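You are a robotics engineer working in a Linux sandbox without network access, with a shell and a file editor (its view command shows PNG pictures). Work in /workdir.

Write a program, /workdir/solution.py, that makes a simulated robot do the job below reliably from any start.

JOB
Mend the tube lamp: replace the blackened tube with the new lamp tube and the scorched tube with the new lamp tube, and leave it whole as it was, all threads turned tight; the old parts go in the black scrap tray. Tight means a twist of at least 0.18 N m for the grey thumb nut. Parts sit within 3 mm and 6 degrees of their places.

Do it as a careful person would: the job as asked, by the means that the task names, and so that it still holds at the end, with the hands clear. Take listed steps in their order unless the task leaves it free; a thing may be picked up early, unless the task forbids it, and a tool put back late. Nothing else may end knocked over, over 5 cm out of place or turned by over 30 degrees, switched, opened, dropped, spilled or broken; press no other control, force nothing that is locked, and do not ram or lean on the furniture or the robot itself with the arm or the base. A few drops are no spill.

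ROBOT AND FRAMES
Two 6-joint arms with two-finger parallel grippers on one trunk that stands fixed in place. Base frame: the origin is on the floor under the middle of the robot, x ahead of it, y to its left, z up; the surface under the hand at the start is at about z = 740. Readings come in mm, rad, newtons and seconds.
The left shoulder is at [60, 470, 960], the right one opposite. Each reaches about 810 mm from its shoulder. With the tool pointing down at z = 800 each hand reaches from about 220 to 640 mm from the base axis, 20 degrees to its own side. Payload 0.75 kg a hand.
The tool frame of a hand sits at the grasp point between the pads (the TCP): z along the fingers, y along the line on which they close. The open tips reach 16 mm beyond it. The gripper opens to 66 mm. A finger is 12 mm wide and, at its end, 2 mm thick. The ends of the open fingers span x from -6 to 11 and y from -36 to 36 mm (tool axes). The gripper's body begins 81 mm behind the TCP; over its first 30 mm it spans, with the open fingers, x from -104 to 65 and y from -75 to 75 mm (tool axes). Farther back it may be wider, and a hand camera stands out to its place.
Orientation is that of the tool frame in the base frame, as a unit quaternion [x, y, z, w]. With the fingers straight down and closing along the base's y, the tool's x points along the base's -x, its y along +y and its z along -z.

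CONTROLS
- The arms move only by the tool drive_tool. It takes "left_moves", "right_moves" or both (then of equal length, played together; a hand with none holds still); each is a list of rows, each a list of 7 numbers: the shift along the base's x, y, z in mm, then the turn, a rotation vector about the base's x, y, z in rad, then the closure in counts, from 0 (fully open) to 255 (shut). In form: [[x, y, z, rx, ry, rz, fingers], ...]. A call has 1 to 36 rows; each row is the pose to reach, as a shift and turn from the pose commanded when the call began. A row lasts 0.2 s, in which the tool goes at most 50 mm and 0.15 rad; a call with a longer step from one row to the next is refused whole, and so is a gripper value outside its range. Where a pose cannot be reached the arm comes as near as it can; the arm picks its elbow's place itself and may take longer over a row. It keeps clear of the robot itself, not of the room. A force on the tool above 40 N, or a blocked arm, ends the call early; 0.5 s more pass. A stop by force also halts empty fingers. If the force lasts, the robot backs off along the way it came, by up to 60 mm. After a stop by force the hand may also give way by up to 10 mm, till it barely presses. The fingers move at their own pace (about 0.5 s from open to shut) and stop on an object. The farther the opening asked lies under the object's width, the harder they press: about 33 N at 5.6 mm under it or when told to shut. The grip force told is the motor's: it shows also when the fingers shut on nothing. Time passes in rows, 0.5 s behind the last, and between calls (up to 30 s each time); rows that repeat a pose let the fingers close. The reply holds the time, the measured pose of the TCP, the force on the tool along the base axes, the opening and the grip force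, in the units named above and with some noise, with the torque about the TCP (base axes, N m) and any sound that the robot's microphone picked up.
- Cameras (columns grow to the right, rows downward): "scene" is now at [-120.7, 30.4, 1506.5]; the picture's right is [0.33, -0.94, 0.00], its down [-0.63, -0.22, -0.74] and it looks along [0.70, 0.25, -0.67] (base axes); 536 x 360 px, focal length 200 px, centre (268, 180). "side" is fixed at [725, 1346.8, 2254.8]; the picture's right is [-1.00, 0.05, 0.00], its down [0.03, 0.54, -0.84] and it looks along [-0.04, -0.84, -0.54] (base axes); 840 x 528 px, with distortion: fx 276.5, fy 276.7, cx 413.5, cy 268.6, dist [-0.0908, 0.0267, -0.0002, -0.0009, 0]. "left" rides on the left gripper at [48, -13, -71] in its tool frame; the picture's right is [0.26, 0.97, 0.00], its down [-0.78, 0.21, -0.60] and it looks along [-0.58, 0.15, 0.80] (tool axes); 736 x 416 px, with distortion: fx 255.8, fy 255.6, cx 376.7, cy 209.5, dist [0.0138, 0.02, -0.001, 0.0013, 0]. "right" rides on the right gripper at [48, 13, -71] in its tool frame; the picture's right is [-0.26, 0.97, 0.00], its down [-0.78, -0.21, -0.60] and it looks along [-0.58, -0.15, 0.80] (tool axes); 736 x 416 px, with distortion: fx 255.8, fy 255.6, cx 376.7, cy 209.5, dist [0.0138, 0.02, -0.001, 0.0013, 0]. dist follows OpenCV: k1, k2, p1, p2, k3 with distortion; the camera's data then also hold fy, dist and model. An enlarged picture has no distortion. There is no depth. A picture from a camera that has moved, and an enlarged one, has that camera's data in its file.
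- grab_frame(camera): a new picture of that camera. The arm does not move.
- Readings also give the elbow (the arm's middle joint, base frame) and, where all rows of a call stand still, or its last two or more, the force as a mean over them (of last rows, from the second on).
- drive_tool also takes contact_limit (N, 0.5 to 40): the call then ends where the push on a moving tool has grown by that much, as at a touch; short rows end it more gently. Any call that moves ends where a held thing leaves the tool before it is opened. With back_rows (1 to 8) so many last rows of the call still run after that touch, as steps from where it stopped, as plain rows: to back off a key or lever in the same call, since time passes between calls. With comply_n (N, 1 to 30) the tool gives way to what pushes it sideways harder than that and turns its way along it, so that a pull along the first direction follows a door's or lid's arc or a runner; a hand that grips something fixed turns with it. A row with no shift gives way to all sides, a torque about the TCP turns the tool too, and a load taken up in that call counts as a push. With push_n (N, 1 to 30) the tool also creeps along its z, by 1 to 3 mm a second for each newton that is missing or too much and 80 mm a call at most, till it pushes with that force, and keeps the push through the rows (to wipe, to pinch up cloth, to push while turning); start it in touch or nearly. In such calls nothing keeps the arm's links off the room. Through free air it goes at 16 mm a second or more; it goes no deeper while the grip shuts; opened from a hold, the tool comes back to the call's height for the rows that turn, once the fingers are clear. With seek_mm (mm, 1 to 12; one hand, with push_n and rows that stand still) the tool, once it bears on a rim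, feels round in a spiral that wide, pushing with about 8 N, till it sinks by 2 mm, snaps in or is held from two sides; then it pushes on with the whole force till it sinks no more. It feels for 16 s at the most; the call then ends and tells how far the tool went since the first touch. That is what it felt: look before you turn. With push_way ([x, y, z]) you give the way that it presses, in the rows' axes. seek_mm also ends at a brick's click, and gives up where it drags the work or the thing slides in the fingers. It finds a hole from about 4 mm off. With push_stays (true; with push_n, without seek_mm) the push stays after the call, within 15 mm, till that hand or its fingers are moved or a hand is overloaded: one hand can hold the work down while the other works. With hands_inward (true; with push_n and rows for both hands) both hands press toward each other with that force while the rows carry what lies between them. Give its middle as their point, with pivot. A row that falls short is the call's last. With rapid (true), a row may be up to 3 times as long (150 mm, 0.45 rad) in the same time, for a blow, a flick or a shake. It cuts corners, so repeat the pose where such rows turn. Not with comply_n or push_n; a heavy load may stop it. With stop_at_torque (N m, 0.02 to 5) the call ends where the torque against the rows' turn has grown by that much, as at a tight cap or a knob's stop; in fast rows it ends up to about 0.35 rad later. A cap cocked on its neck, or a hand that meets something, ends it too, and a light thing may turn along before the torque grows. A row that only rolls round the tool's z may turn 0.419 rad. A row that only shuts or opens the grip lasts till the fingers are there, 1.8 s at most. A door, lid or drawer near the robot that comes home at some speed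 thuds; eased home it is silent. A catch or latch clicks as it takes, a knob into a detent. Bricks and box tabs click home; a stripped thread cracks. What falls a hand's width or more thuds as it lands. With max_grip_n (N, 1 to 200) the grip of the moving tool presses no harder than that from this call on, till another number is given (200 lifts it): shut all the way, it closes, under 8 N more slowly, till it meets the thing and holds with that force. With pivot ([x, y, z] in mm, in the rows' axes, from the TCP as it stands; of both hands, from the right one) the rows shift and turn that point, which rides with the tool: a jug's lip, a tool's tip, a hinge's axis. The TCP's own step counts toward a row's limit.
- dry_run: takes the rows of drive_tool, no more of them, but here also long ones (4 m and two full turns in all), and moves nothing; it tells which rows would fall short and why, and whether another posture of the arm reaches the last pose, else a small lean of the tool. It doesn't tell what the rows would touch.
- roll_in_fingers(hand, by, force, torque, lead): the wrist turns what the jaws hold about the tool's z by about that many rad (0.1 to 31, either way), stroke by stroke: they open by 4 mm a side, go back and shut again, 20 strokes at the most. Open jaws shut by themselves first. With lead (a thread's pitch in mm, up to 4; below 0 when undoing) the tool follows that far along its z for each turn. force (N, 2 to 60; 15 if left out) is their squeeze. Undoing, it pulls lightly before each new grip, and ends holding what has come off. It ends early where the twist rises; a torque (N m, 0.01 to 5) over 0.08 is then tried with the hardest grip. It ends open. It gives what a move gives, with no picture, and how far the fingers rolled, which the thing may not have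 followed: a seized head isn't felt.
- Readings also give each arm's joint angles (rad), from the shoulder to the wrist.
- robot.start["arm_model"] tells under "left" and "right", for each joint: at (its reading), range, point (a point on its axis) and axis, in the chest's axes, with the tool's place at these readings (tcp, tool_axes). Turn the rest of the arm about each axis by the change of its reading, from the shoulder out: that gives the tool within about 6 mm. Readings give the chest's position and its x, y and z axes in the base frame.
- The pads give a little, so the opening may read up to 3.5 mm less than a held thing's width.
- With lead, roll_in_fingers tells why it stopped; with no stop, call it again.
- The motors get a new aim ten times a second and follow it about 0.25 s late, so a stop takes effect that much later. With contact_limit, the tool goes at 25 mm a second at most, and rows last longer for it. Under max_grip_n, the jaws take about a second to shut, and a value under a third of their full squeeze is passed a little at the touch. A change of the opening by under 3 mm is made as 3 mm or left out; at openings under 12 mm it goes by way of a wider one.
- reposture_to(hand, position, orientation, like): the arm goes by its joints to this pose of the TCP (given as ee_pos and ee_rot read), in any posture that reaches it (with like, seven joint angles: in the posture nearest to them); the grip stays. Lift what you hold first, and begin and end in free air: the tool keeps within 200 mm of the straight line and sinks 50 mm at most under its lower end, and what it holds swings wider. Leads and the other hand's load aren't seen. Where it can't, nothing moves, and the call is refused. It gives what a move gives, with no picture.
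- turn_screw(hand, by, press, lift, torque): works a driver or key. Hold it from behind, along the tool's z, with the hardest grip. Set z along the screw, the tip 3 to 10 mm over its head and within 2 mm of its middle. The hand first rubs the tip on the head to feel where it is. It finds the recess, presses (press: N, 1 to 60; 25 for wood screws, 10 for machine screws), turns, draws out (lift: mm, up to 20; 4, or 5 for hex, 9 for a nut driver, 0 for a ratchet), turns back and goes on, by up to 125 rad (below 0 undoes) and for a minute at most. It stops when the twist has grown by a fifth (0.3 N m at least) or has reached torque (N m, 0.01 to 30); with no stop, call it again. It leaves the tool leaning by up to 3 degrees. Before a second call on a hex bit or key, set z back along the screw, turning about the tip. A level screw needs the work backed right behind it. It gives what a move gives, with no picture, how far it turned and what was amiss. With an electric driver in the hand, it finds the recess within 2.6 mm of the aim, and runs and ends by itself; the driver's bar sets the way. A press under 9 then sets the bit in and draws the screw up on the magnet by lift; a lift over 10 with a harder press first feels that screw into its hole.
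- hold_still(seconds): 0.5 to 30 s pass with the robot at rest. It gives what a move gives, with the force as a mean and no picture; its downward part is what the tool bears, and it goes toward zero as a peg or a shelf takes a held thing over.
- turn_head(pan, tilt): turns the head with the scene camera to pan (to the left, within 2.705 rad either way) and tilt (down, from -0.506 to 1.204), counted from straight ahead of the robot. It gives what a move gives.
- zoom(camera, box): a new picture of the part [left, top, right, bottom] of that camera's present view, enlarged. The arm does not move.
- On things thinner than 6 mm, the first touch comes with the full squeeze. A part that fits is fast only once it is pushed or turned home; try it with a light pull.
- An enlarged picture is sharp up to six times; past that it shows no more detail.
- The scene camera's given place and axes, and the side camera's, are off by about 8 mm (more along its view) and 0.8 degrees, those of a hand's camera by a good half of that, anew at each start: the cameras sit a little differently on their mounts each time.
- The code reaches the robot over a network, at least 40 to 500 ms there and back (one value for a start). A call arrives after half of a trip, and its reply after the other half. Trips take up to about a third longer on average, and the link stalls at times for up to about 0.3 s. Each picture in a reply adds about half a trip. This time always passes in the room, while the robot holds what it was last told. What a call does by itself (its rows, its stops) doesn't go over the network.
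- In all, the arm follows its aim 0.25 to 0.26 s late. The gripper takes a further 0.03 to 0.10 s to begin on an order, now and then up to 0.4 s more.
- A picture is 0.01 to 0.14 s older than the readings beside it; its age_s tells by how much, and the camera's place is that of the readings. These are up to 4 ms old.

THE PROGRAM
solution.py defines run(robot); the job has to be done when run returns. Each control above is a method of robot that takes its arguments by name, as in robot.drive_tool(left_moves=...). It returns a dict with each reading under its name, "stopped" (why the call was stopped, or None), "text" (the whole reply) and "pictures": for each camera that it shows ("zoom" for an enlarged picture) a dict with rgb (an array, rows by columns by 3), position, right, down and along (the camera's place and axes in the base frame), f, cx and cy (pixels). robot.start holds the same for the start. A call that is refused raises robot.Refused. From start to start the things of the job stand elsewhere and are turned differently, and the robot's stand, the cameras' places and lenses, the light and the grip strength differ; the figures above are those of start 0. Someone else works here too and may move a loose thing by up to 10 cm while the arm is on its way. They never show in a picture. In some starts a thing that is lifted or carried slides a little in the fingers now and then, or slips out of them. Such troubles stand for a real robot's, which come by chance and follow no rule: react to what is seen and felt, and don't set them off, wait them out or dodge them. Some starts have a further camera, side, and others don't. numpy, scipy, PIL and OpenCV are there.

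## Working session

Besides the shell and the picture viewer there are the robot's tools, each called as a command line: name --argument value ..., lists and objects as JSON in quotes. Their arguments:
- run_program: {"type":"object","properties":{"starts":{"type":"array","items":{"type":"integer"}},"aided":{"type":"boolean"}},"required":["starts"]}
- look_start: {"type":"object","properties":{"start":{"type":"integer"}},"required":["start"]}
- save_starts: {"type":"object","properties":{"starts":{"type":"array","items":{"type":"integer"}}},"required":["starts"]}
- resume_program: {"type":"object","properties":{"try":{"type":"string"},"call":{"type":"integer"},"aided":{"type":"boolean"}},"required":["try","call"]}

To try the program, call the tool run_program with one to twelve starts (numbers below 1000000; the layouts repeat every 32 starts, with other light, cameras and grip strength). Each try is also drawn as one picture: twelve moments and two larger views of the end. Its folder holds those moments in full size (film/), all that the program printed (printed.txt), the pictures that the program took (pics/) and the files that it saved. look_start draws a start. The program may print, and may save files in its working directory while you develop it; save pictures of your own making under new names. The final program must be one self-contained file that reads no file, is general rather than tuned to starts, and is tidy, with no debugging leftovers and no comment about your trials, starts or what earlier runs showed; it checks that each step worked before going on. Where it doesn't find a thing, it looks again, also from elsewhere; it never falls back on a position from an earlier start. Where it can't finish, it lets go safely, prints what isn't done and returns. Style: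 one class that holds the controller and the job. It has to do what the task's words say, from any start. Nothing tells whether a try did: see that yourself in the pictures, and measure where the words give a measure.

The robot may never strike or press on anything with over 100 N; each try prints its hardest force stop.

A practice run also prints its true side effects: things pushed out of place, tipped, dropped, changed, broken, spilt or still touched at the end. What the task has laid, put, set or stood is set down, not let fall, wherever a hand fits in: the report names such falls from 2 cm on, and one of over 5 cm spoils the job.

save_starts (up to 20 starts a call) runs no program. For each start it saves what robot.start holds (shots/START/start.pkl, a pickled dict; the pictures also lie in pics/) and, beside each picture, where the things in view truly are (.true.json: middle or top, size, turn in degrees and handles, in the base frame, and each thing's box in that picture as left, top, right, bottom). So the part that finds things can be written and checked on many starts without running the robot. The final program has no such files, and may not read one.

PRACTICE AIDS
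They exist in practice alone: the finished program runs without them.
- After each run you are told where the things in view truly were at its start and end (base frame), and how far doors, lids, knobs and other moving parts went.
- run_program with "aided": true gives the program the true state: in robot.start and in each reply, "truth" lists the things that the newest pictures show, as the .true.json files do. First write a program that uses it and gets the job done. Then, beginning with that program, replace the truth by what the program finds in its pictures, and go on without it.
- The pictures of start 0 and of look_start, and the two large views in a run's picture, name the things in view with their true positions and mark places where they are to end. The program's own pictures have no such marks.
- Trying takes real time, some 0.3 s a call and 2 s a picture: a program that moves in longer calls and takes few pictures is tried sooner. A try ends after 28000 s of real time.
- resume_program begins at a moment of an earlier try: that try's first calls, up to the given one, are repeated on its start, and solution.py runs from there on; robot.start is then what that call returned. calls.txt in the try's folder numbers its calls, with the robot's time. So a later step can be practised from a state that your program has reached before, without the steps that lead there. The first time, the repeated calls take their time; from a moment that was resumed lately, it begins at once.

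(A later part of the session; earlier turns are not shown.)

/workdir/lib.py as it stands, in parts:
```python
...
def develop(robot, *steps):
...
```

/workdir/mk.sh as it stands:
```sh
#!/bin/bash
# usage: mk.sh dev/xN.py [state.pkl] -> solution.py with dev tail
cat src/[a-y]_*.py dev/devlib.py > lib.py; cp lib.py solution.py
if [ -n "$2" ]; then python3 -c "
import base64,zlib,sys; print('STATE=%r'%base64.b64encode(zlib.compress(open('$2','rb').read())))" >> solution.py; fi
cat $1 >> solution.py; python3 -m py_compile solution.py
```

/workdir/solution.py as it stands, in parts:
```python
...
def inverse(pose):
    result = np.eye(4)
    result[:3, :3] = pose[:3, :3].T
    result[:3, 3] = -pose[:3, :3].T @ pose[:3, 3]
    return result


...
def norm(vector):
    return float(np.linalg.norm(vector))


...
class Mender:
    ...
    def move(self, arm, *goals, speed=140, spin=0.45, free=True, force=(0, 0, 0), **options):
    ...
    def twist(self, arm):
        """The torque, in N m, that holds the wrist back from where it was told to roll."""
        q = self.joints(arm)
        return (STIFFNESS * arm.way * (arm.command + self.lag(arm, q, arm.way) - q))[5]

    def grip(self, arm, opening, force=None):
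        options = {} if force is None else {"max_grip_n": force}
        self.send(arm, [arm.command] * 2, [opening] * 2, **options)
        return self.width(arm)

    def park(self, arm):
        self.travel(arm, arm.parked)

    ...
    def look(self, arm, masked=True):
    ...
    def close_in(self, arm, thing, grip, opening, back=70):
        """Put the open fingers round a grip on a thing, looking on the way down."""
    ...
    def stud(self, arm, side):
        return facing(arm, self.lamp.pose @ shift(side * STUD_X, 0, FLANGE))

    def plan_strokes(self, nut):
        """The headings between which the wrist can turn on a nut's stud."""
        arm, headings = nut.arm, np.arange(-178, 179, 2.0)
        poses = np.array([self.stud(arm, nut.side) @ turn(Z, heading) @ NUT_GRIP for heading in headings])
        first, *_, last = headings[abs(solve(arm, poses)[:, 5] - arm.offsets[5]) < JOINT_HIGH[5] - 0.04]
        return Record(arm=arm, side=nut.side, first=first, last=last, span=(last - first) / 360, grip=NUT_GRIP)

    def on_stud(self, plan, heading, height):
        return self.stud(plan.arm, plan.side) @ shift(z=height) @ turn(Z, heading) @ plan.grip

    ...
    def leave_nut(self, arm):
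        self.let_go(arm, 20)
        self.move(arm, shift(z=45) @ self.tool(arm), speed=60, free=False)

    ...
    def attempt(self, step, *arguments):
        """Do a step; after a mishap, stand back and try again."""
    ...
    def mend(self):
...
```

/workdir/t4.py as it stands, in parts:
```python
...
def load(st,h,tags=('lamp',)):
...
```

```bash
cd /workdir && cat src/g_job.py | head -520
```

```text
    # ---- the lamp as a whole

    def drag_lamp(self, goal):
        """Slide the closed lamp over the table by its handle, which takes most of its weight."""
        lamp = self.lamp
        arm, grip = self.choose_grip(self.hood, resting(lamp), goal)
        self.close_in(arm, lamp, grip, 40)
        self.hood.pose = lamp.pose
        self.grasp(arm, self.hood)
        target = shift(z=lamp.pose[2, 3] - goal[2, 3]) @ goal @ inverse(arm.held)
        try:
            self.move(arm, shift(z=4) @ self.tool(arm), speed=15, free=False, force=7 * Z)
            self.show(arm, "unloaded", lamp.pose @ inverse(arm.held))  #D
            extra = np.zeros(6)
            for _ in range(3):
                aim = shift(*extra[:2], 4) @ about(target[:3, 3], rotation(extra[5] * Z)) @ target
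                self.move(arm, aim, speed=35, spin=0.15, free=False, force=7 * Z)
                rest = difference(target, self.tool(arm))
                self.show(arm, f"dragged {np.degrees(rest[5]):.1f}", target)  #D
                if norm(rest[:2]) < 5 and abs(rest[5]) < 0.04:
                    break
                extra += np.clip(0.7 * rest, -np.array([10, 10, 0, 0, 0, 0.03]), [10, 10, 0, 0, 0, 0.03])
            self.move(arm, shift(z=target[2, 3] - 1 - self.tool(arm)[2, 3]) @ self.tool(arm), speed=15, free=False)
        finally:
            lamp.pose = self.tool(arm) @ arm.held
        self.let_go(arm, 26)
        self.move(arm, shift(z=60) @ self.tool(arm), speed=60)
        if not self.refine(arm, lamp, 40, (10, 10, 2.5, 0.5, 0.5, 6)):
            self.find(arm, lamp)
        self.park(arm)

    def make_plate(self, name, shape, box, grip_level, **handling):
        return make_thing(name, shape, box, self.lamp.pose, squeeze=200, mounted=True, slip=(5, 0.7, 3, 1.5, 3, 1),
                          grips=[pinch(grip_level * Z, heading, lean) for heading in (0, 180) for lean in LEANS],
                          tilts=TILTS, slopes=SLOPES, shuns=(self.stock, self.scrap), share=0.68, **handling)

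    def arrange_bench(self):
        """Bring the lamp to where the arms can work on it, if it isn't there, and choose places for its plates."""
        self.hood = self.make_plate("hood", hood_model(), HOOD_BOX, 119, width=17.5, floors=(0, -88.5), way=HOOD_WAY,
                                    capture=2.4, bare=open_lamp(reflector=True), covered=closed_lamp())
        self.reflector = self.make_plate("reflector", reflector_model(), REFLECTOR_BOX, 88.5, width=7.2,
                                         floors=(0, 30, -37.5, -57), way=REFLECTOR_WAY, capture=1.4,
                                         bare=open_lamp(range(4)), covered=self.hood.bare)
        self.home = self.lamp.pose
        for stay in (50, 150, 250, 1e4):
            plan = self.plan_bench(stay)
            print("plan", None if plan.lamp is None else difference(plan.lamp, resting(self.lamp)), plan.hood[:2, 3], plan.gap, plan.spare)  #D
            if plan.lamp is None:
                break
            self.attempt(self.drag_lamp, plan.lamp)
        self.hood.place = plan.hood
        self.reflector.place = self.reflector_place()

    def put_lamp_home(self):
        for _ in range(3):
            off = difference(self.home @ shift(y=33), resting(self.lamp) @ shift(y=33))
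            if norm(off[:2]) < 20 and abs(off[5]) < 0.14:
                break
            self.attempt(self.drag_lamp, self.home)

    def hold_lamp(self, socket, brace):
        """Press the lamp onto the table with the right hand, and brace it by so many N toward its rear."""
        arm, lamp = self.right, self.lamp
        self.hover(arm, lamp, inverse(lamp.pose) @ self.aimed(arm, apply(lamp.pose, [70, 50, 95]), 230), 44)
        grip = self.holder_grip(socket, brace)
        if grip is None:
            return self.park(arm)
        self.travel(arm, shift(z=45) @ lamp.pose @ grip)
        self.refine(arm, lamp, 12, (3, 3, 2, 0.4, 0.4, 1))
        self.grip(arm, 0, 200)
        self.move(arm, shift(z=8) @ lamp.pose @ grip, speed=50)
        self.settle(arm, shift(z=8) @ lamp.pose @ grip, 1.2)
        self.holding_lamp = True
        self.move(arm, shift(z=-3) @ lamp.pose @ grip, speed=20, free=False)
        self.press(arm, -23 * Z)
        self.press(arm, -23 * Z + brace * lamp.pose[:3, 1])
        self.show(arm, "holding", lamp.pose @ shift(*grip[:3, 3]))  #D
        if norm(difference(self.tool(arm), lamp.pose @ grip)[:3]) > 14:
            raise InterruptedError("the right hand slid off the lamp")

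    def hold_harder(self):
        """Have the right hand, if it is on the lamp, bear down more and brace it against a push."""
        arm, ahead = self.right, self.lamp.pose[:3, 1]
        if self.holding_lamp:
            brace = min(8.5, 5800 / (waist_lever(arm, self.tool(arm), ahead) + 1))
            self.move(arm, self.tool(arm), free=False, force=-26 * Z - brace * ahead)
            self.show(arm, f"harder 26 {brace:.0f}", self.lamp.pose)  #D

    def release_lamp(self):
        """Take the right hand off the lamp, backward and away from the left one."""
        arm = self.right
        if self.holding_lamp:
            self.relax(arm)
            here = self.tool(arm)
            self.move(arm, shift(*80 * unit(0.5 * self.lamp.pose[:3, 0] - here[:3, 2])) @ here, speed=60)
            self.holding_lamp = False

    # ---- nuts

    def make_nut(self, side):
        """The nut on one side of the lamp, with the arm that turns it: the left one unless the right reaches better."""
        left, right = np.minimum(self.nut_margins(self.lamp.pose, side), 0.2)
        return make_thing("nut", nut_model(), NUT_BOX, self.lamp.pose, width=NUT_WIDTH, squeeze=25, mounted=True,
                          slip=(2, 1, 2, 1, 1, 0.1), floors=(0, FLANGE + 3), swing=0, side=side, height=0.0,
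                          arm=self.right if right > left + 0.01 else self.left)

    def stud(self, arm, side):
        return facing(arm, self.lamp.pose @ shift(side * STUD_X, 0, FLANGE))

    def plan_strokes(self, nut):
        """The headings between which the wrist can turn on a nut's stud."""
        arm, headings = nut.arm, np.arange(-178, 179, 2.0)
        poses = np.array([self.stud(arm, nut.side) @ turn(Z, heading) @ NUT_GRIP for heading in headings])
        first, *_, last = headings[abs(solve(arm, poses)[:, 5] - arm.offsets[5]) < JOINT_HIGH[5] - 0.04]
        return Record(arm=arm, side=nut.side, first=first, last=last, span=(last - first) / 360, grip=NUT_GRIP)

    def on_stud(self, plan, heading, height):
        return self.stud(plan.arm, plan.side) @ shift(z=height) @ turn(Z, heading) @ plan.grip

    def from_stud(self, plan, heading):
        """Where the nut in the fingers is from the stud's foot."""
        return (self.tool(plan.arm) - self.on_stud(plan, heading, 0))[:3, 3]

    def stroke(self, plan, start, end, height, rise=0.0):
        """Joint angles that carry the fingers round the stud."""
        count = int(abs(end - start) / 22) + 3
        shares = np.cumsum(np.minimum(np.minimum(np.arange(1, count + 1), np.arange(count, 0, -1)), 2.5))
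        return [solve(plan.arm, self.on_stud(plan, start + s * (end - start), height + s * rise)) - plan.arm.offsets
                for s in shares / shares[-1]]

    def check_nut(self, nut):
        """Raise InterruptedError unless the fingers have closed on the nut."""
        arm = nut.arm
        if abs(self.width(arm) - nut.width) > 3.5:
            nut.pose, nut.mounted = self.stud(arm, nut.side), nut.height < 4 or self.width(arm) > 8
            raise InterruptedError("the fingers missed the nut")

    def nut_comes_off(self, nut, plan, heading):
        """Pull on the nut, farther if in doubt, and take it off its stud unless the lamp's side comes up with it."""
        arm, lamp, stud = plan.arm, self.lamp, [plan.side * STUD_X, 0, FLANGE]
        height = self.from_stud(plan, heading)[2]
        for lift in (8, 16):
            self.move(arm, self.on_stud(plan, heading, height + lift), speed=30, free=False)
            view, rise = self.look(arm), self.from_stud(plan, heading)[2] - height
            hanging = about(-plan.side * 132 * X, rotation(-plan.side * rise / 254 * Y))
            fit = best_of(locate(view, lamp.shape, resting(lamp) @ tilt, (4, 4, 5, 1.5, 2, 1.5), 15)
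                          for tilt in (shift(), hanging))
            gap = rise - (apply(fit.pose, stud) - apply(lamp.pose, stud))[2]
            self.show(arm, f"pulled: gap {gap:.1f} rise {rise:.1f} share {fit.share:.2f} {fit.support:.0f} {fit.spread[2]:.1f}", self.stud(arm, plan.side))  #D
            if gap < 1.6 or abs(gap - rise / 2) > 1.6:
                break
        nut.mounted = gap < max(rise / 2, 2)
        if nut.mounted:
            self.move(arm, self.on_stud(plan, heading, height), speed=30, free=False)
        else:
            arm.thing, arm.held = nut, inverse(plan.grip)
            self.move(arm, self.on_stud(plan, heading, 30), speed=40)
            self.play(arm, self.stroke(plan, heading, 0, 30), rapid=True)
        return not nut.mounted

    def undo_nut(self, nut):
        """Turn a nut off its stud; it ends in the fingers."""
        plan = self.plan_strokes(nut)
        arm, lamp = plan.arm, self.lamp
        self.close_in(arm, lamp, inverse(lamp.pose) @ self.on_stud(plan, 0, nut.height + 1), 44)
        self.play(arm, self.stroke(plan, 0, plan.first, nut.height + 1), rapid=True)
        while nut.height < 11:
            self.refine(arm, lamp, 12, (2, 2, 1, 0.3, 0.3, 1))
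            self.settle(arm, self.on_stud(plan, plan.first, nut.height), 1.2)
            self.play(arm, 0.0, self.stroke(plan, plan.first, plan.last, nut.height, plan.span),
                      rapid=True, max_grip_n=25)
            self.show(arm, f"undone {nut.height + plan.span:.2f}", self.stud(arm, nut.side))  #D
            self.check_nut(nut)
            nut.height += plan.span
            if nut.height > 4 and self.nut_comes_off(nut, plan, plan.last):
                return
            self.play(arm, 44.0, self.stroke(plan, plan.last, plan.first, nut.height), rapid=True)
        raise RuntimeError("a nut doesn't come off")

    def take_nut(self, nut):
        """Get a nut squarely into the fingers; one that can only be had at a slant is first moved to a better place."""
        arm = nut.arm
        for _ in range(3):
            if not arm.thing:
                nut.pose = facing(arm, nut.pose)
                self.hover(arm, nut, NUT_GRIP @ shift(z=-70), 44)
                nut.pose = facing(arm, nut.pose)
                self.pick(arm, nut, self.nut_grip(nut))
            if arm.held[2, 2] < -0.97:
                arm.held = shift(*arm.held[:3, 3]) @ turn(Y, 180)
                return
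            self.put_down(arm, self.nut_place(arm))
        raise InterruptedError("the nut can't be taken squarely")

    def remove_nut(self, nut):
        if nut.mounted:
            self.undo_nut(nut)
        self.take_nut(nut)
        self.put_down(nut.arm, self.nut_place(nut.arm))
        self.set_loose(nut, True)
        self.park(nut.arm)

    def find_stud(self, plan):
        """Set the nut down on the stud's end, each time at the likeliest spot left; tell whether it sinks over it."""
        arm, spots = plan.arm, lattice((-4, -4, 0), (4, 4, 0), 0.25)
        odds, drift, top = bell(spots, 1.3), ZERO, 10.4
        for _ in range(14 + 5 * self.tries):
            spot = spots[odds.argmax()]
            self.settle(arm, shift(*spot - drift) @ self.on_stud(plan, plan.last, top + 4), 0.5)
            self.show(arm, f"over stud {self.from_stud(plan, plan.last)} for {spot[:2]}", self.on_stud(plan, plan.last, 0))  #D
            self.move(arm, shift(*spot - drift) @ self.on_stud(plan, plan.last, 4.3), speed=12, free=False)
            landed = self.from_stud(plan, plan.last)
            self.show(arm, f"on stud {landed}", self.on_stud(plan, plan.last, 0))  #D
            if landed[2] < top - 2.5:
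                return True
            top = max(top, landed[2])
            landed[2] = 0
            odds *= 1 - 0.95 * bell(spots - landed, 0.9)
            drift = drift + 0.4 * (landed - spot)
        return False

    def start_nut(self, nut):
        """Set a nut on its stud and turn it once; tell whether it holds."""
        plan = self.plan_strokes(nut)
        arm, lamp = plan.arm, self.lamp
        self.take_nut(nut)
        self.hover(arm, lamp, inverse(lamp.pose) @ self.on_stud(plan, 0, 45))
        self.move(arm, self.on_stud(plan, 0, 18), speed=50)
        self.fix_held(arm)
        self.refine(arm, lamp, 12, (3, 3, 2, 0.4, 0.4, 1))
        self.play(arm, self.stroke(plan, 0, plan.last, 18), rapid=True)
        self.fix_held(arm)
        self.refine(arm, lamp, 12, (2, 2, 1, 0.3, 0.3, 1))
        plan.grip = shift(*-(NUT_GRIP @ arm.held)[:3, 3]) @ NUT_GRIP
        if not self.find_stud(plan):
            self.play(arm, self.on_stud(plan, plan.last, 30), self.stroke(plan, plan.last, 0, 30), rapid=True)
            return False
        self.play(arm, self.stroke(plan, plan.last, plan.first, 2.3, -plan.span), rapid=True)
        self.show(arm, "started", self.on_stud(plan, plan.first, 0))  #D
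        if self.nut_comes_off(nut, plan, plan.first):
            return False
        nut.height = 5.5
        self.set_loose(nut, False)
        self.leave_nut(arm)
        return True

    def leave_nut(self, arm):
        self.let_go(arm, 20)
        self.move(arm, shift(z=45) @ self.tool(arm), speed=60, free=False)

    def run_nut_down(self, nut):
        """Turn a nut down its stud with a light grip, which slips before the thread can suffer."""
        plan = self.plan_strokes(nut)
        arm, lamp, heading = plan.arm, self.lamp, 0
        self.close_in(arm, lamp, inverse(lamp.pose) @ self.on_stud(plan, 0, nut.height + 1), 44)
        for _ in range(int(nut.height / plan.span) + 1):
            self.play(arm, 44.0, self.stroke(plan, heading, plan.last, nut.height + 1), rapid=True)
            self.refine(arm, lamp, 12, (2, 2, 1, 0.3, 0.3, 1))
            self.settle(arm, self.on_stud(plan, plan.last, nut.height), 1.2)
            self.grip(arm, 0, 12)
            self.check_nut(nut)
            top, nut.height, heading = nut.height, max(nut.height - plan.span, 0), plan.first
            try:
                self.play(arm, self.stroke(plan, plan.last, plan.first, top, nut.height - top), rapid=True)
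            except InterruptedError:
                break
            self.show(arm, f"done up {top - plan.span:.2f} twist {self.twist(arm):.2f}", self.stud(arm, nut.side))  #D
            if self.twist(arm) > 0.11:
                break
        self.leave_nut(arm)

    def tighten_nut(self, nut):
        """Turn a nut on in small steps with the full grip; tell whether it has got tight.

        The wrist's friction blurs the twist, so only what holds over three steps in a row counts."""
        plan = self.plan_strokes(nut)
        arm, lamp = plan.arm, self.lamp
        self.close_in(arm, lamp, inverse(lamp.pose) @ self.on_stud(plan, 15, 0.5), 44)
        self.move(arm, self.on_stud(plan, 10, 0.5))
        idle, twists, reached = max(self.twist(arm), 0), [0, 0], 0
        self.grip(arm, 0, 200)
        self.check_nut(nut)
        for heading in range(8, -50, -2):
            self.move(arm, self.on_stud(plan, heading, 0.5), free=False)
            twists.append(self.twist(arm) - idle)
            reached = max(reached, min(twists[-3:]))
            self.show(arm, f"tighten {heading:.1f} twist {twists[-1]:.2f} idle {idle:.2f}", self.stud(arm, nut.side))  #D
            if reached >= FIRM:
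                break
        if reached < 0.12 and self.nut_comes_off(nut, plan, heading):
            raise InterruptedError("the nut has come off its thread")
        self.leave_nut(arm)
        return reached >= TIGHT

    def refit_nut(self, nut):
        """A false start cocks the nut in the fingers, so it is then laid down and taken anew."""
        for _ in range(2):
            if nut.mounted or self.start_nut(nut):
                break
            self.put_down(nut.arm, self.nut_place(nut.arm))
        else:
            raise InterruptedError("the nut doesn't take the thread")
        for _ in range(4):
            self.run_nut_down(nut)
            if self.tighten_nut(nut):
                return self.park(nut.arm)
        raise InterruptedError("the nut doesn't get tight")

    # ---- hood and reflector

    def remove_plate(self, plate):
        arm = self.holder_of(plate)
        place = resting(self.hood) @ shift(z=52) if plate.place is None else plate.place
        if not arm:
            arm, grip = self.choose_grip(plate, resting(self.lamp) if plate.mounted else plate.pose, place)
            if plate.mounted:
                self.close_in(arm, self.lamp, grip, plate.width + 22)
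                plate.pose = self.lamp.pose
                self.grasp(arm, plate)
                plate.mounted, self.lamp.shape = False, plate.bare
                self.move(arm, shift(z=24) @ self.tool(arm), shift(z=60) @ self.tool(arm), speed=25, free=False)
                self.fix_held(arm)
            else:
                self.pick(arm, plate, grip)
        self.put_down(arm, place)
        self.set_loose(plate, True)
        self.park(arm)

    def plate_sits(self, arm, plate):
        """Take the hand up from a plate, and see on the way whether it lies level and all the way down."""
        lamp, offsets = shift(z=arm.rise) @ resting(self.lamp), []
        for _ in range(3):
            self.move(arm, shift(z=23) @ self.tool(arm), speed=60)
            view = self.look(arm)
            part = self.askew(view, plate, locate(view, plate.shape, lamp, (4, 4, 3, 1, 1.5, 1.5), 12), lamp)
            block(view, apply(part.pose, corners(*np.array(plate.box) + [[-1, -1, 25], [1, 1, -14]])))
            frame = locate(view, open_lamp(), lamp, (2, 2, 1, 0.3, 0.3, 1), 12)
            offset = about(-90 * Z, inverse(frame.pose) @ part.pose)
            offsets.append(np.r_[offset[:3, 3], np.degrees(rotvec(offset))])
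            print("   sits", offsets[-1][:3], offsets[-1][3:], frame.spread[:3], part.spread[:3], f"{frame.share:.2f} {frame.support:.0f} {part.share:.2f}")  #D
            self.tubes("sits", "lamp " + plate.name)  #D
            if part.share > 0.7 and (abs(np.median(offsets, 0)) < 1.7 + 1.5 * (frame.spread + part.spread)).all():
                return True
        return False

    def catch_studs(self, arm, seat):
        """Wiggle the hood down over the studs' ends; tell whether both went in. If one didn't, the hood tilts."""
        zigzag = zip((-0.5, -2.5, 1.5, -3.5, 2.5, -3.5, 2.5, -0.5, -0.5), (31, 30, 29, 28.3, 27.6, 27, 26.4, 26, 24))
        self.move(arm, *[seat @ shift(0, y, z) @ inverse(arm.held) for y, z in zigzag], speed=8, free=False)
        self.fix_held(arm)
        ends = apply(inverse(seat) @ self.tool(arm) @ arm.held, np.outer(SIDES, STUD_X * X))
        o = about(-90 * Z, inverse(seat) @ self.tool(arm) @ arm.held); self.show(arm, f"way {o[:3, 3]} {np.degrees(rotvec(o))} ends {ends[:, 2]}", seat)  #D
        return ends[:, 2].max() < 28.5

    def lower_plate(self, arm, seat, pose, push, slack):
        """Take a plate to one pose of its way; tell whether it got there."""
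        goal = seat @ pose @ inverse(arm.held)
        self.move(arm, goal, speed=12, spin=0.1, free=False, force=seat[:3, :3] @ push)
        o = about(-90 * Z, inverse(seat) @ self.tool(arm) @ arm.held); self.show(arm, f"way {o[:3, 3]} {np.degrees(rotvec(o))} short {self.tool(arm)[2, 3] - goal[2, 3]:.1f}", seat)  #D
        return self.tool(arm)[2, 3] <= goal[2, 3] + slack

    def seat_plate(self, arm, plate, nudge):
        """Lead a plate along its way into the seat; tell whether it went all the way down."""
        self.fix_held(arm)
        seat = levelled(self.lamp.pose, FLANGE * Z) @ shift(*nudge)
        lead = seat @ plate.way[0][0]
        self.move(arm, lead @ inverse(arm.held), speed=25, free=False)
        self.settle(arm, lead @ inverse(arm.held), 0.7)
        self.show(arm, f"lead {about(-90 * Z, inverse(seat) @ self.tool(arm) @ arm.held)[:3, 3]}", seat)  #D
        caught = plate is self.reflector or self.catch_studs(arm, seat)
        if caught and all(self.lower_plate(arm, seat, *stage) for stage in plate.way[1:]):
            return True
        self.move(arm, shift(z=5) @ lead @ inverse(arm.held), speed=25, free=False)
        self.show(arm, f"backed {about(-90 * Z, inverse(seat) @ self.tool(arm) @ arm.held)[:3, 3]}", seat)  #D
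        return False

    def refit_plate(self, plate):
        """Put a plate back. It hides the lamp from the hand, so the lamp is looked at beforehand."""
        lamp = self.lamp
        if self.holder_of(plate) or norm((plate.pose - lamp.pose)[:2, 3]) < 130:
            self.remove_plate(plate)
        arm, grip = self.choose_grip(plate, plate.pose, resting(lamp))
        self.hover(arm, lamp, shift(z=45) @ grip, plate.width + 22)
        rise = arm.rise
        self.pick(arm, plate, grip)
        seated = lamp.pose @ inverse(arm.held)
        if self.margin(arm, seated) < -0.02 or seated[2, 2] > -0.79:
            raise InterruptedError(f"the {plate.name} needs a better grip")
        self.travel(arm, shift(z=55) @ seated)
        if not any(self.seat_plate(arm, plate, nudge) for nudge in plate.capture * NUDGES):
            raise InterruptedError(f"the {plate.name} doesn't go down")
        self.let_go(arm)
        plate.level, arm.rise = TABLE, rise
        self.set_loose(plate, False)
        if not self.plate_sits(arm, plate):
            raise InterruptedError(f"the {plate.name} doesn't sit in its place")
        plate.mounted, lamp.shape = True, plate.covered
        self.park(arm)

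    # ---- tubes

    def make_tube(self, name, pose):
        return make_thing(name, tube_model(), TUBE_BOX, pose, width=BASE_WIDTH, squeeze=200, slip=(0.7, 4, 4, 4, 1, 1),
                          floors=(14, 80), swing=180, tilts=[-10 * X, 10 * X], droop=shift())

    def spent_sockets(self):
        """The sockets of the blackened and of the scorched tube, told by the colour of the glass near the base."""
        arm, lamp, colours = self.left, self.lamp, {}
        for x in (-40, 40, 0):
            self.hover(arm, lamp, pinch([x, 30, 170], 90, 15), OPEN)
            view = self.look(arm)
            for k, socket in enumerate(SOCKETS):
                points = [[s * 7.2, y, 4] for s in SIDES for y in range(-53, -29, 3)]
                colours.setdefault(k, []).extend(sample(view, apply(lamp.pose @ socket, points)))
            if min(map(len, colours.values())) > 10:
                shades = np.array([np.percentile(colours[k], 35, axis=0) for k in range(4)])
                order = np.argsort(shades.mean(1))
                print("shades", shades.ravel())  #D
                if shades[order[1]].mean() < 0.8 * shades[order[2]].mean():
                    self.park(arm)
                    return sorted(order[:2], key=lambda k: tint(shades[k]).sum())
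        raise InterruptedError("the spent tubes can't be told from the sound ones")

    def sight_tube(self, socket):
        """Look afresh at the tube in the left hand, whose plug may be hidden, and at the lamp, which it may drag."""
        arm = self.left
        arm.thing.shape = tube_model(with_plug=False)
        self.fix_held(arm)
        arm.thing.shape = tube_model()
        dragged = levelled(self.tool(arm) @ arm.held, ZERO) @ inverse(SOCKETS[socket])
        self.refine(arm, self.lamp, 15, (4, 4, 2, 0.5, 0.5, 1.5), dragged)

    def tube_offset(self, socket, point=ZERO):
        """Where a point of the tube in the left hand is now seen from its seat."""
        self.sight_tube(socket)
        return apply(inverse(self.lamp.pose @ SOCKETS[socket]) @ self.tool(self.left) @ self.left.held, point) - point

    def at_socket(self, socket, *offset):
        return self.lamp.pose @ SOCKETS[socket] @ shift(*offset) @ inverse(self.left.held)

    def draw_out(self, tube, force=ZERO):
        """Take the tube in the left hand from its socket out of the lamp, once it is seen to have come free."""
        arm, ahead, socket = self.left, self.lamp.pose[:3, 1], tube.socket
        tube.socket, tube.mounted = None, True
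        for limit in (-4, -12):
            depth = (self.tool(arm) - self.at_socket(socket, 0, -18, 0))[:3, 3] @ ahead
            self.move(arm, shift(*-depth * ahead) @ self.tool(arm), speed=10 + 20 * self.tries, free=False, force=force)
            offset = self.tube_offset(socket)
            self.show(arm, f"pulled {offset}", self.lamp.pose)  #D
            self.tubes("pulled")  #D
            if offset[1] > limit:
                raise InterruptedError(f"the {tube.name} is still in its socket")
            if offset[1] < -15:
                break
        tube.socket, tube.mounted, tube.level = socket, False, TABLE + 21
        self.move(arm, self.at_socket(socket, 0, -18, 0), speed=15, free=False)
        self.settle(arm, self.at_socket(socket, 0, -18, 0), 1.5)
        tube.socket = None
        self.move(arm, self.at_socket(socket, 0, -18, 30), self.at_socket(socket, 0, -18, 70), speed=40)

    def pull_tube(self, tube, socket):
        arm, lamp = self.left, self.lamp
        self.hold_lamp(socket, 4)
        self.close_in(arm, lamp, SOCKETS[socket] @ BASE_GRIP, 44)
        self.filled.discard(socket)
        lamp.shape = open_lamp(self.filled)
        tube.pose = lamp.pose @ SOCKETS[socket] @ tube.droop
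        self.grasp(arm, tube)
        tube.socket = socket
        self.draw_out(tube, -4 * Z)
        self.release_lamp()
        self.park(arm)

    def hand_over(self, tube):
        """The right hand takes the tube by its glass, from the side away from the left hand."""
        giver, taker = self.left, self.right
        self.travel(taker, HANDOVER @ GLASS_GRIP @ shift(z=-150))
        self.grip(taker, 56)
        self.travel(giver, HANDOVER @ inverse(giver.held))
        self.fix_held(giver)
        tube.pose = self.tool(giver) @ giver.held
        for back, reach in ((90, 70), (35, 25)):
            self.move(taker, tube.pose @ GLASS_GRIP @ shift(z=-back), speed=60)
            view = self.look(taker)
            fit = locate(view, tube.shape, tube.pose, np.array((10, 10, 10, 3, 3, 3)) * back / 90, reach)
            self.debug("offered", view, tube.shape, fit, tube.pose)  #D
            if fit.share < 0.5:
                raise InterruptedError(f"the right hand doesn't see the {tube.name}")
            tube.pose = fit.pose
        self.move(taker, tube.pose @ GLASS_GRIP, speed=30)
        self.settle(taker, tube.pose @ GLASS_GRIP, 1.2)
        self.show(taker, "at glass", tube.pose @ GLASS_GRIP)  #D
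        if abs(self.grip(taker, 0, 15) - GLASS_WIDTH) > 3.5:
            self.grip(taker, 56)
            self.move(taker, self.tool(taker) @ shift(z=-100), speed=60)
            raise InterruptedError(f"the right hand missed the {tube.name}")
        taker.thing, giver.thing, tube.width = tube, None, self.width(taker)
        taker.held = between_pads(inverse(self.tool(taker)) @ tube.pose @ turn(Y, 180))
        self.grip(giver, 50)
        self.move(giver, self.tool(giver) @ shift(z=-70), speed=60)
        self.park(giver)

    def retrieve_tube(self, tube):
        """Pick up an old tube that has come to lie somewhere, with the hand that reaches it better."""
        tube.width = BASE_WIDTH
        self.find(min(self.arms, key=lambda arm: norm(tube.pose[:3, 3] - arm.shoulder)), tube)
        options = [(self.right, pinch([0, -12, -7], heading, lean)) for lean in (0, 25) for heading in (90, -90)]
        arm, grip = max(options + [(self.left, BASE_GRIP)],
                        key=lambda option: min(self.lifted_margin(option[0], resting(tube) @ option[1]), 0.1))
        self.park(self.arms[arm is self.left])
        self.pick(arm, tube, grip)

    def discard_tube(self, tube, socket, lane):
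        if tube.mounted:
            self.pull_tube(tube, socket)
        if not self.holder_of(tube):
            self.retrieve_tube(tube)
        if self.left.thing:
            self.hand_over(tube)
```

```bash
cd /workdir && sed -n 520,760p src/g_job.py; cat dev/all.py; cat dev/devlib.py; grep -n "def twist" -A12 src/d_ctl.py
```

```text
            self.hand_over(tube)
        arm, tray = self.right, self.scrap
        self.fix_held(arm)
        self.find(arm, tray)
        lies = [tray.pose @ shift(24 * lane, 0, 14) @ turn(Z, yaw) @ shift(y=63) for yaw in (0, 180)]
        self.put_down(arm, max(lies, key=lambda lie: self.margin(arm, lie @ inverse(arm.held))), 9)
        self.set_loose(tube, True)
        self.find(arm, tray)
        ends = apply(inverse(tray.pose) @ tube.pose, [[0, -140, 0], [0, 13, 0]])
        print("   in the tray", ends.ravel())  #D
        if (abs(ends) > [46, 100, 27]).any():
            raise InterruptedError(f"the {tube.name} doesn't lie in the scrap tray")
        self.park(arm)

    def push_tube_home(self, socket):
        """Push the tube, more briskly each time, till it is heard to snap in or withstands a light pull."""
        arm, start, fast = self.left, self.lamp.pose, False
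        for beyond in (0, 4, 7, 10, 12, 14, 17, 20):
            ahead = self.lamp.pose[:3, 1]
            if norm(difference(self.lamp.pose @ SOCKETS[socket], start @ SOCKETS[socket])[:2]) > 1.5:
                self.hold_harder()
            if beyond:
                self.move(arm, self.at_socket(socket, 0, -8, 0), speed=10, free=False)
                fast = self.tube_offset(socket)[1] > -3.5
            force = min(10 + beyond / 5, 5500 / (waist_lever(arm, self.tool(arm), ahead) + 1))
            self.shove(arm, self.at_socket(socket, 0, -1, 0), (beyond + 1) * ahead, force * ahead - 2 * Z)
            self.sight_tube(socket)
            self.show(arm, f"push {beyond} {(inverse(self.lamp.pose @ SOCKETS[socket]) @ self.tool(arm) @ arm.held)[:3, 3]}", self.lamp.pose)  #D
            self.show(self.right, "      holder", self.lamp.pose)  #D
            if fast or "snap" in self.replies:
                return
            if abs(difference(self.lamp.pose, start)[5]) > 0.1:
                break
        raise InterruptedError("the new tube doesn't latch")

    def tube_droops(self, socket):
        """A tube that hasn't latched creeps out of its socket and droops."""
        view = self.look(self.left)
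        seat = locate(view, self.lamp.shape, self.lamp.pose, (4, 4, 2, 0.5, 0.5, 1.5), 15).pose @ SOCKETS[socket]
        shape = tube_model(with_plug=False)
        fit = best_of(locate(view, shape, pose, (1, 2, 0.7, 1.5, 0.5, 1), 8) for pose in (seat, seat @ DROOP))
        offset = inverse(seat) @ fit.pose
        print("   seated?", offset[:3, 3], np.degrees(rotvec(offset)), round(fit.score))  #D
        return fit.score > 10 and offset[1, 3] < -2.5 and rotvec(offset)[0] > 0.035

    def enter_socket(self, tube, socket):
        """Lead the plug into its socket, which leaves it little play in height; the aim learns from each miss."""
        arm, aim, plug = self.left, ZERO, 13 * Y
        self.hover(arm, self.lamp, SOCKETS[socket] @ shift(0, -18, 70) @ inverse(arm.held))
        self.move(arm, self.at_socket(socket, 0, -18, 32), speed=50)
        self.sight_tube(socket)
        self.settle(arm, self.at_socket(socket, 0, -18, 30), 1.2)
        tube.socket = socket
        self.move(arm, self.at_socket(socket, 0, -18, 1), speed=25)
        self.sight_tube(socket)
        for x, z, _ in np.tile(NUDGES * [1.5, 0.8, 0], (2, 1)):
            target = np.array([x, 0, z + 0.3])
            self.move(arm, self.at_socket(socket, *target + aim - 21 * Y), speed=20, free=False)
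            for y, gain in ((-14, 0.8), (-6, 0.4)):
                self.move(arm, self.at_socket(socket, *target + aim + y * Y), speed=10, free=False)
                offset = self.tube_offset(socket, plug)
                self.show(arm, f"entering {offset} aim {aim}", self.lamp.pose)  #D
                aim = np.clip(aim - gain * (offset - target) * [1, 0, 1], -4, 4)
            if offset[1] < -9 and offset[2] < 0.5:
                self.move(arm, self.at_socket(socket, *target + aim - 7 * Y), speed=10, free=False, force=6 * Z)
                offset = self.tube_offset(socket, plug)
                self.show(arm, f"raised {offset}", self.lamp.pose)  #D
            if offset[1] > -9:
                self.move(arm, self.at_socket(socket, 0, -1, 0), speed=10, free=False, force=5 * self.lamp.pose[:3, 1])
                if self.tube_offset(socket)[1] > -5:
                    return
        raise InterruptedError("the new tube doesn't enter its socket")

    def fit_tube(self, tube, socket):
        arm, lamp = self.left, self.lamp
        if not tube.mounted:
            if not arm.thing:
                self.pick(arm, tube, BASE_GRIP)
                self.move(arm, within_reach(arm, shift(z=100) @ self.tool(arm)))
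            self.hold_lamp(socket, -4)
            self.replies = ""
            self.enter_socket(tube, socket)
            self.push_tube_home(socket)
            tube.mounted, tube.socket = True, None
            self.let_go(arm, 13)
            self.release_lamp()
            self.move(arm, shift(z=25) @ self.tool(arm), speed=50)
            self.tubes("let go")  #D
        else:
            self.hover(arm, lamp, shift(z=25) @ SOCKETS[socket] @ BASE_GRIP, 44)
        droops = self.tube_droops(socket)
        self.set_loose(tube, False)
        self.move(arm, shift(z=35) @ self.tool(arm), speed=50)
        self.park(arm)
        if droops:
            tube.droop = DROOP
            self.pull_tube(tube, socket)
            raise InterruptedError("the new tube didn't stay in")
        self.filled.add(socket)
        lamp.shape = open_lamp(self.filled)

    # ---- the job

    def holder_of(self, thing):
        return next((arm for arm in self.arms if arm.thing is thing), None)

    def set_loose(self, thing, loose):
        """Note whether a thing lies about on the table."""
        self.loose = [other for other in self.loose if other is not thing] + [thing] * loose

    def withdraw(self, arm):
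        """Take a hand off the work; it keeps what it carries."""
        if arm.thing and arm.thing.socket is not None:
            self.draw_out(arm.thing)
        elif not arm.thing or arm.thing.mounted:
            self.let_go(arm, 13 if self.reading[arm.name + "_finger_force"] > 3 and self.width(arm) > 4 else 0)
        here = self.tool(arm)
        self.move(arm, within_reach(arm, shift(z=max(900 - here[2, 3], 5)) @ here), speed=50, free=False)
        if not arm.thing or not hasattr(arm.thing, "grips"):
            self.park(arm)

    def stand_back(self):
        """Withdraw both hands; the right one goes first if the left can't."""
        rest = [self.right]
        try:
            self.withdraw(self.left)
        except InterruptedError:
            rest.append(self.left)
        self.release_lamp()
        for arm in rest:
            self.withdraw(arm)

    def attempt(self, step, *arguments):
        """Do a step; after a mishap, stand back and try again."""
        for count in range(8):
            self.tries = count
            try:
                if count:
                    self.stand_back()
                return step(*arguments)
            except InterruptedError as mishap:
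                print("Trying again:", mishap)
        raise RuntimeError("a step failed again and again")

    def open_up(self):
        self.nuts = [self.make_nut(side) for side in SIDES]
        for nut in self.nuts:
            self.attempt(self.remove_nut, nut)
        self.checkpoint("nuts")  #D
        for plate in (self.hood, self.reflector):
            self.attempt(self.remove_plate, plate)

    def change_tubes(self):
        spares = [self.make_tube("new tube", self.stock.pose @ slot) for slot in SLOTS]
        self.loose += spares
        sockets = self.attempt(self.spent_sockets)
        for name, socket, spare, lane in zip(("blackened tube", "scorched tube"), sockets, spares, SIDES):
            old = self.make_tube(name, self.lamp.pose @ SOCKETS[socket])
            old.mounted = True
            self.attempt(self.discard_tube, old, socket, lane)
            self.attempt(self.fit_tube, spare, socket)
            self.checkpoint(name[:5])  #D
        for arm in self.arms:
            self.park(arm)

    def close_up(self):
        for plate in (self.reflector, self.hood):
            self.attempt(self.refit_plate, plate)
            self.checkpoint(plate.name)  #D
        for nut in self.nuts:
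            self.attempt(self.refit_nut, nut)

    def give_up(self):
        """Lay down what the hands carry and take them clear."""
        for step in (self.stand_back, *[partial(self.lay_aside, arm) for arm in self.arms]):
            try:
                step()
            except TROUBLES as trouble:
                print("While letting go:", trouble)

    def lay_aside(self, arm):
        if arm.thing:
            self.put_down(arm, self.bare_place(arm))
        self.park(arm)

    def mend(self):
        steps = [(partial(self.attempt, self.survey), "find the lamp and the trays"),
                 (self.arrange_bench, "make room"),
                 (self.open_up, "open the lamp"),
                 (self.change_tubes, "change the tubes"),
                 (self.close_up, "close the lamp"),
                 (self.put_lamp_home, "put the lamp back in its place")]
        for k, (step, _) in enumerate(steps):
            try:
                step()
                self.checkpoint(getattr(step, "__name__", "survey"))  #D
            except TROUBLES as trouble:
                traceback.print_exc(file=sys.stdout)  #D
                print(f"Stopped because {trouble}. Not done: {'; '.join(words for _, words in steps[k:])}.")
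                return self.give_up()
        print("The lamp is mended.")
def run(robot):
    develop(robot, lambda m: m.mend())

# ---- dev only
import pickle, time, sys, contextlib, traceback, base64, zlib
np.set_printoptions(precision=1, suppress=True, linewidth=190)
def draw(view, items, sc=1):
    im = cv2.resize(cv2.cvtColor(view.picture['rgb'], cv2.COLOR_RGB2BGR), None, fx=sc, fy=sc, interpolation=cv2.INTER_CUBIC)
    for shape, pose in items:
        s = project(view, shape, pose)
        if not len(s.spots): continue
        find_edges(view, s, 3); miss = abs(s.found - (s.spots * s.normal).sum(1)[:, None]); good = ((miss < 1.3) & (s.belief > 0)).any(1)
        for p, g, c in zip(s.spots, good, s.clear):
            if c: cv2.circle(im, tuple(np.int32(((p + .5) * sc - .5) * 16)), 13, (0, 170, 0) if g else (0, 0, 255), -1, cv2.LINE_AA, 4)
    return im
class Dev(Mender):
    def __init__(s, robot):
        s.truth = robot.start.get('truth'); s.ncall = 0; s.log = []; s.moves = []
        class Tap:
            start = robot.start
            Refused = robot.Refused
            def __getattr__(t, name):
                def f(**k):
                    s.ncall += 1
                    r = getattr(robot, name)(**k)
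                    if r.get('truth'): s.truth = r['truth']
                    extra = [l for l in r['text'].split('\n') if not l.startswith(('time_s', 'left_', 'right_', 'chest', 'head pan', 'picture', 'stops so far')) and 'joints allow' not in l and l.strip()]
                    if extra and name != 'grab_frame': print(f'    <{s.ncall}>', ' '.join(extra)[:200])
                    return r
                return f
        super().__init__(Tap())
    def look(s, arm, masked=True):
        v = super().look(arm, masked)
        v.n = s.ncall
        p = {k: x for k, x in v.picture.items() if k != 'rgb'}
        s.log.append(dict(n=s.ncall, arm=arm.name, q=v.q, offsets=arm.offsets.copy(), camera=arm.camera.copy(), width=v.width, picture=p, held=arm.held if arm.thing else None, lamp=s.lamp and s.lamp.pose, items=[]))
        return v
    def note(s, arm, goal, free):
        r = s.reading
        s.moves.append(dict(n=s.ncall, arm=arm.name, q=s.joints(arm), goal=goal, cmd=arm.command.copy(), way=arm.way.copy(), free=free, F=r[arm.name + '_wrist_force'], T=r[arm.name + '_torque']))
    def debug(s, tag, view, shape, fit, before):
        d = inverse(before @ shift(*shape.centre)) @ fit.pose @ shift(*shape.centre)
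        print(f'  [{view.n}] {view.arm.name[0]} {tag} share {fit.share:.2f} sup {fit.support:.0f} sc {fit.score:.0f} cov {fit.cover:.2f} sp {max(fit.spread[:2]):.1f} moved', d[:3, 3], np.degrees(rotvec(d)))
        for e in s.log:
            if e['n'] == view.n: e['items'].append((tag, inverse(view.pose) @ fit.pose))
        cv2.imwrite(f'd{view.n:04d}_{tag.replace(" ", "_")}.jpg', draw(view, [(shape, fit.pose)]))
    def show(s, arm, tag='', frame=np.eye(4)):
        r = s.reading; T = inverse(frame) @ s.tool(arm); h = arm.name
        print(f"[{s.ncall}] {h[0]} {tag} t={r['time_s']:.0f} p={T[:3,3]} F={np.array(r[h+'_wrist_force'])} Tz={r[h+'_torque'][2]} w={r[h+'_gripper_width']} f={r[h+'_finger_force']}")
    def tubes(s, tag, name='lamp tube'):
        if s.truth is None: return
        T = s.truth or []
        L = [t for t in T if t['name'] == 'tube lamp']
        print('   TRUTH', tag, L and (L[0]['centre'], L[0]['yaw']), L and [(apply(inverse(shift(*L[0]['centre']) @ turn(Z, L[0]['yaw'])), t['centre']).round().tolist(), t['yaw'], t['tilt']) for t in T if t['name'] == name])
    def checkpoint(s, name):
        st = {k: v for k, v in s.__dict__.items() if k not in ('robot', 'reading', 'views', 'moves', 'log', 'truth', 'replies')}
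        pickle.dump(st, open(f'state_{name}.pkl', 'wb')); print('CHECKPOINT', name, s.ncall, s.reading['time_s'])
    def restore(s):
        n = s.ncall; s.__dict__.update(pickle.loads(zlib.decompress(base64.b64decode(STATE)))); s.ncall += n
        for t in [s.lamp, s.hood, s.reflector, s.stock, s.scrap, *getattr(s, 'nuts', [])]:
            if t: vars(t).update({**vars(make_thing('', 0, 0, t.pose)), **vars(t)})
        for p in (s.hood, s.reflector):
            if p: p.slopes, p.share, p.shape = SLOPES, 0.68, (hood_model if p is s.hood else reflector_model)()
        for t in [s.lamp, s.stock, s.scrap, *s.nuts, *s.loose]:
            if t: vars(t.shape).setdefault('plain', np.zeros((0, 3)))
        for p in (s.hood, s.reflector):
            if p: p.bare.plain = p.covered.plain = np.zeros((0, 3))
        for a in s.arms: a.parked = hand([290, -560 * a.sign, 1060], 0)
        if s.reflector: s.reflector.way, s.hood.way, s.reflector.capture, s.hood.capture = REFLECTOR_WAY, HOOD_WAY, 1.4, 2.4
    def dump(s):
        pickle.dump(dict(views=s.log, moves=s.moves), open('log.pkl', 'wb'))
def develop(robot, *steps):
    with open('out.txt', 'w', buffering=1) as out, contextlib.redirect_stdout(out):
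        m = Dev(robot)
        try:
            if 'STATE' in globals(): m.restore()
            for step in steps:
                step(m) if callable(step) else (getattr(m, step)(), m.checkpoint(step))
            print('ALL DONE')
        except Exception: traceback.print_exc(file=out)
        finally: m.dump()
280:    def twist(self, arm):
281-        """The torque, in N m, that holds the wrist back from where it was told to roll."""
282-        q = self.joints(arm)
283-        return (STIFFNESS * arm.way * (arm.command + self.lag(arm, q, arm.way) - q))[5]
284-
285-    def grip(self, arm, opening, force=None):
286-        options = {} if force is None else {"max_grip_n": force}
287-        self.send(arm, [arm.command] * 2, [opening] * 2, **options)
288-        return self.width(arm)
289-
290-    def park(self, arm):
291-        self.travel(arm, arm.parked)
292-
```

```bash
cd /workdir && cat runs/061_start301/out.txt | tail -30; ls runs/061_start301 | head -20; tail -5 runs/061_start301/calls.txt; ls -d runs/057_* | head -12
```

```text
calls.txt
film
film.png
pics
printed.txt
solution.py
855 1639.4 s drive_tool
856 1640.6 s drive_tool
857 1642.6 s drive_tool
858 1642.8 s grab_frame
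859 1648.2 s drive_tool
runs/057_start203
runs/057_start258
runs/057_start288
runs/057_start289
runs/057_start292
runs/057_start293
runs/057_start295
runs/057_start296
runs/057_start297
runs/057_start300
runs/057_start305
runs/057_start319cat: runs/061_start301/out.txt: No such file or directory
```

```bash
cd /workdir && python3 -c "
import json,glob
for f in sorted(glob.glob('shots/[0-3]/pics/*.true.json'))[:8]:
    d=json.load(open(f))
    d=d if isinstance(d,list) else d.get('things',d)
    for t in d:
        if 'nut' in t['name'] or t['name']=='tube lamp': print(f[6:8],t)
" | head -12; grep -h "tighten" runs/057_start288/out.txt | head -40
```

```text
0/ {'name': 'tube lamp', 'centre': [444.0, 79.0, 799.0], 'size': [264.0, 235.0, 119.0], 'yaw': -109.0, 'tilt': 0, 'foot_top_z': [740.0, 859.0], 'box': [-53, -34, 369, 214]}
0/ {'name': 'grey thumb nut', 'centre': [452.0, 205.0, 855.0], 'size': [26.0, 26.0, 14.0], 'yaw': -109.0, 'tilt': 0, 'foot_top_z': [848.0, 862.0], 'box': [285, 86, 319, 123]}
0/ {'name': 'grey thumb nut', 'centre': [374.0, -26.0, 855.0], 'size': [26.0, 26.0, 14.0], 'yaw': -109.0, 'tilt': 0, 'foot_top_z': [848.0, 862.0]}
0/ {'name': 'tube lamp', 'centre': [444.0, 79.0, 799.0], 'size': [264.0, 235.0, 119.0], 'yaw': -109.0, 'tilt': 0, 'foot_top_z': [740.0, 859.0], 'box': [450, -19, 699, 269]}
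0/ {'name': 'grey thumb nut', 'centre': [452.0, 205.0, 855.0], 'size': [26.0, 26.0, 14.0], 'yaw': -109.0, 'tilt': 0, 'foot_top_z': [848.0, 862.0]}
0/ {'name': 'grey thumb nut', 'centre': [374.0, -26.0, 855.0], 'size': [26.0, 26.0, 14.0], 'yaw': -109.0, 'tilt': 0, 'foot_top_z': [848.0, 862.0], 'box': [509, 103, 554, 140]}
0/ {'name': 'tube lamp', 'centre': [444.0, 79.0, 799.0], 'size': [264.0, 235.0, 119.0], 'yaw': -109.0, 'tilt': 0, 'foot_top_z': [740.0, 859.0], 'box': [261, 181, 342, 258]}
0/ {'name': 'grey thumb nut', 'centre': [452.0, 205.0, 855.0], 'size': [26.0, 26.0, 14.0], 'yaw': -109.0, 'tilt': 0, 'foot_top_z': [848.0, 862.0], 'box': [271, 195, 277, 202]}
0/ {'name': 'grey thumb nut', 'centre': [374.0, -26.0, 855.0], 'size': [26.0, 26.0, 14.0], 'yaw': -109.0, 'tilt': 0, 'foot_top_z': [848.0, 862.0], 'box': [321, 223, 329, 231]}
0/ {'name': 'tube lamp', 'centre': [444.0, 79.0, 799.0], 'size': [264.0, 235.0, 119.0], 'yaw': -109.0, 'tilt': 0, 'foot_top_z': [740.0, 859.0], 'box': [426, 327, 467, 373]}
0/ {'name': 'grey thumb nut', 'centre': [452.0, 205.0, 855.0], 'size': [26.0, 26.0, 14.0], 'yaw': -109.0, 'tilt': 0, 'foot_top_z': [848.0, 862.0]}
0/ {'name': 'grey thumb nut', 'centre': [374.0, -26.0, 855.0], 'size': [26.0, 26.0, 14.0], 'yaw': -109.0, 'tilt': 0, 'foot_top_z': [848.0, 862.0]}
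[658] l tighten 8.0 twist 0.21 idle 0.02 t=1446 p=[ 1.5  1.  18.9] F=[ 8.9 -6.8 -3.8] Tz=0.21 w=24.3 f=32.2
[659] l tighten 6.0 twist 0.16 idle 0.02 t=1448 p=[ 1.4  0.8 18.9] F=[ 0.8  0.1 -5. ] Tz=0.17 w=24.3 f=31.9
[660] l tighten 4.0 twist 0.27 idle 0.02 t=1449 p=[ 1.3  0.8 18.9] F=[ 3.5 -2.3 -4.1] Tz=0.23 w=24.3 f=32.2
[661] l tighten 2.0 twist 0.28 idle 0.02 t=1451 p=[ 1.3  0.7 19. ] F=[ 1.4 -1.3 -4.7] Tz=0.26 w=24.1 f=31.7
[662] l tighten 0.0 twist 0.31 idle 0.02 t=1452 p=[ 1.2  0.8 19. ] F=[ 2.5 -1.  -4.9] Tz=0.33 w=24.1 f=32.2
[663] l tighten -2.0 twist 0.37 idle 0.02 t=1454 p=[ 1.2  0.8 19. ] F=[ 6.5 -3.8 -3.9] Tz=0.33 w=24.1 f=32.2
[664] l tighten -4.0 twist 0.34 idle 0.02 t=1455 p=[ 1.4  0.6 19.2] F=[-2.2  0.8 -8.9] Tz=0.32 w=24.1 f=31.6
[761] r tighten 8.0 twist 0.27 idle 0.04 t=1661 p=[ 1.6 -0.3 19.6] F=[-5.2 -9.9 -0.3] Tz=0.3 w=24.3 f=33.5
[762] r tighten 6.0 twist 0.30 idle 0.04 t=1662 p=[ 1.6 -0.4 19.8] F=[ 5.5  7.5 -0.1] Tz=0.3 w=24.3 f=32.8
[763] r tighten 4.0 twist 0.34 idle 0.04 t=1664 p=[ 1.6 -0.4 19.7] F=[-4.3 -7.6  1.7] Tz=0.38 w=24.3 f=33.2
[764] r tighten 2.0 twist 0.34 idle 0.04 t=1665 p=[ 2.  -0.4 19.5] F=[2.1 0.9 9.5] Tz=0.38 w=24.5 f=32.7
[765] r tighten 0.0 twist 0.39 idle 0.04 t=1667 p=[ 1.7 -0.5 19.8] F=[ 8.8  9.3 -0.7] Tz=0.4 w=24.5 f=33.0
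```

```bash
cd /workdir && cat > dev/x90.py <<'EOF'
def nut_truth(m, arm, side):
    m.look(arm)
    at = m.stud(arm, side)[:3, 3]
    nuts = [t for t in m.truth if 'nut' in t['name'] and norm(np.array(t['centre']) - at) < 70]
    lamp = [t for t in m.truth if t['name'] == 'tube lamp']
    return (nuts[0]['yaw'] if nuts else None, lamp[0]['yaw'] if lamp else None, nuts[0]['centre'][2] if nuts else None)
def audit_nut(m, nut):
    plan = m.plan_strokes(nut); arm, lamp = plan.arm, m.lamp
    m.close_in(arm, lamp, inverse(lamp.pose) @ m.on_stud(plan, -15, 0.5), 44)
    m.move(arm, m.on_stud(plan, -10, 0.5))
    print('AUDIT', nut.side, 'left', 0, *nut_truth(m, arm, nut.side), 0, 0)
    m.grip(arm, 0, 200)
    print('AUDIT', nut.side, 'gripped', 0, *nut_truth(m, arm, nut.side), 0, 0)
    for heading in list(range(-8, 6, 2)) + [20, 35, 50]:
        m.move(arm, m.on_stud(plan, heading, 0.5), free=False)
        tw, tz = m.twist(arm), m.reading[arm.name + '_torque'][2]
        print('AUDIT', nut.side, 'undo', heading, *nut_truth(m, arm, nut.side), round(tw, 3), tz)
    high = 0
    for heading in [46, 42, 38, 34, 30, 26, 22] + list(range(20, -40, -2)):
        m.move(arm, m.on_stud(plan, heading, 0.5), free=False)
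        tw, tz = m.twist(arm), m.reading[arm.name + '_torque'][2]
        print('AUDIT', nut.side, 'redo', heading, *nut_truth(m, arm, nut.side), round(tw, 3), tz)
        high = high + 1 if tw > 0.42 else 0
        if high > 1: break
    m.leave_nut(arm)
    m.park(arm)
def audit(m):
    for nut in m.nuts:
        m.attempt(audit_nut, m, nut)
def run(robot):
    develop(robot, lambda m: m.mend(), audit)
EOF
./mk.sh dev/x90.py
```

```text
(no output)
```

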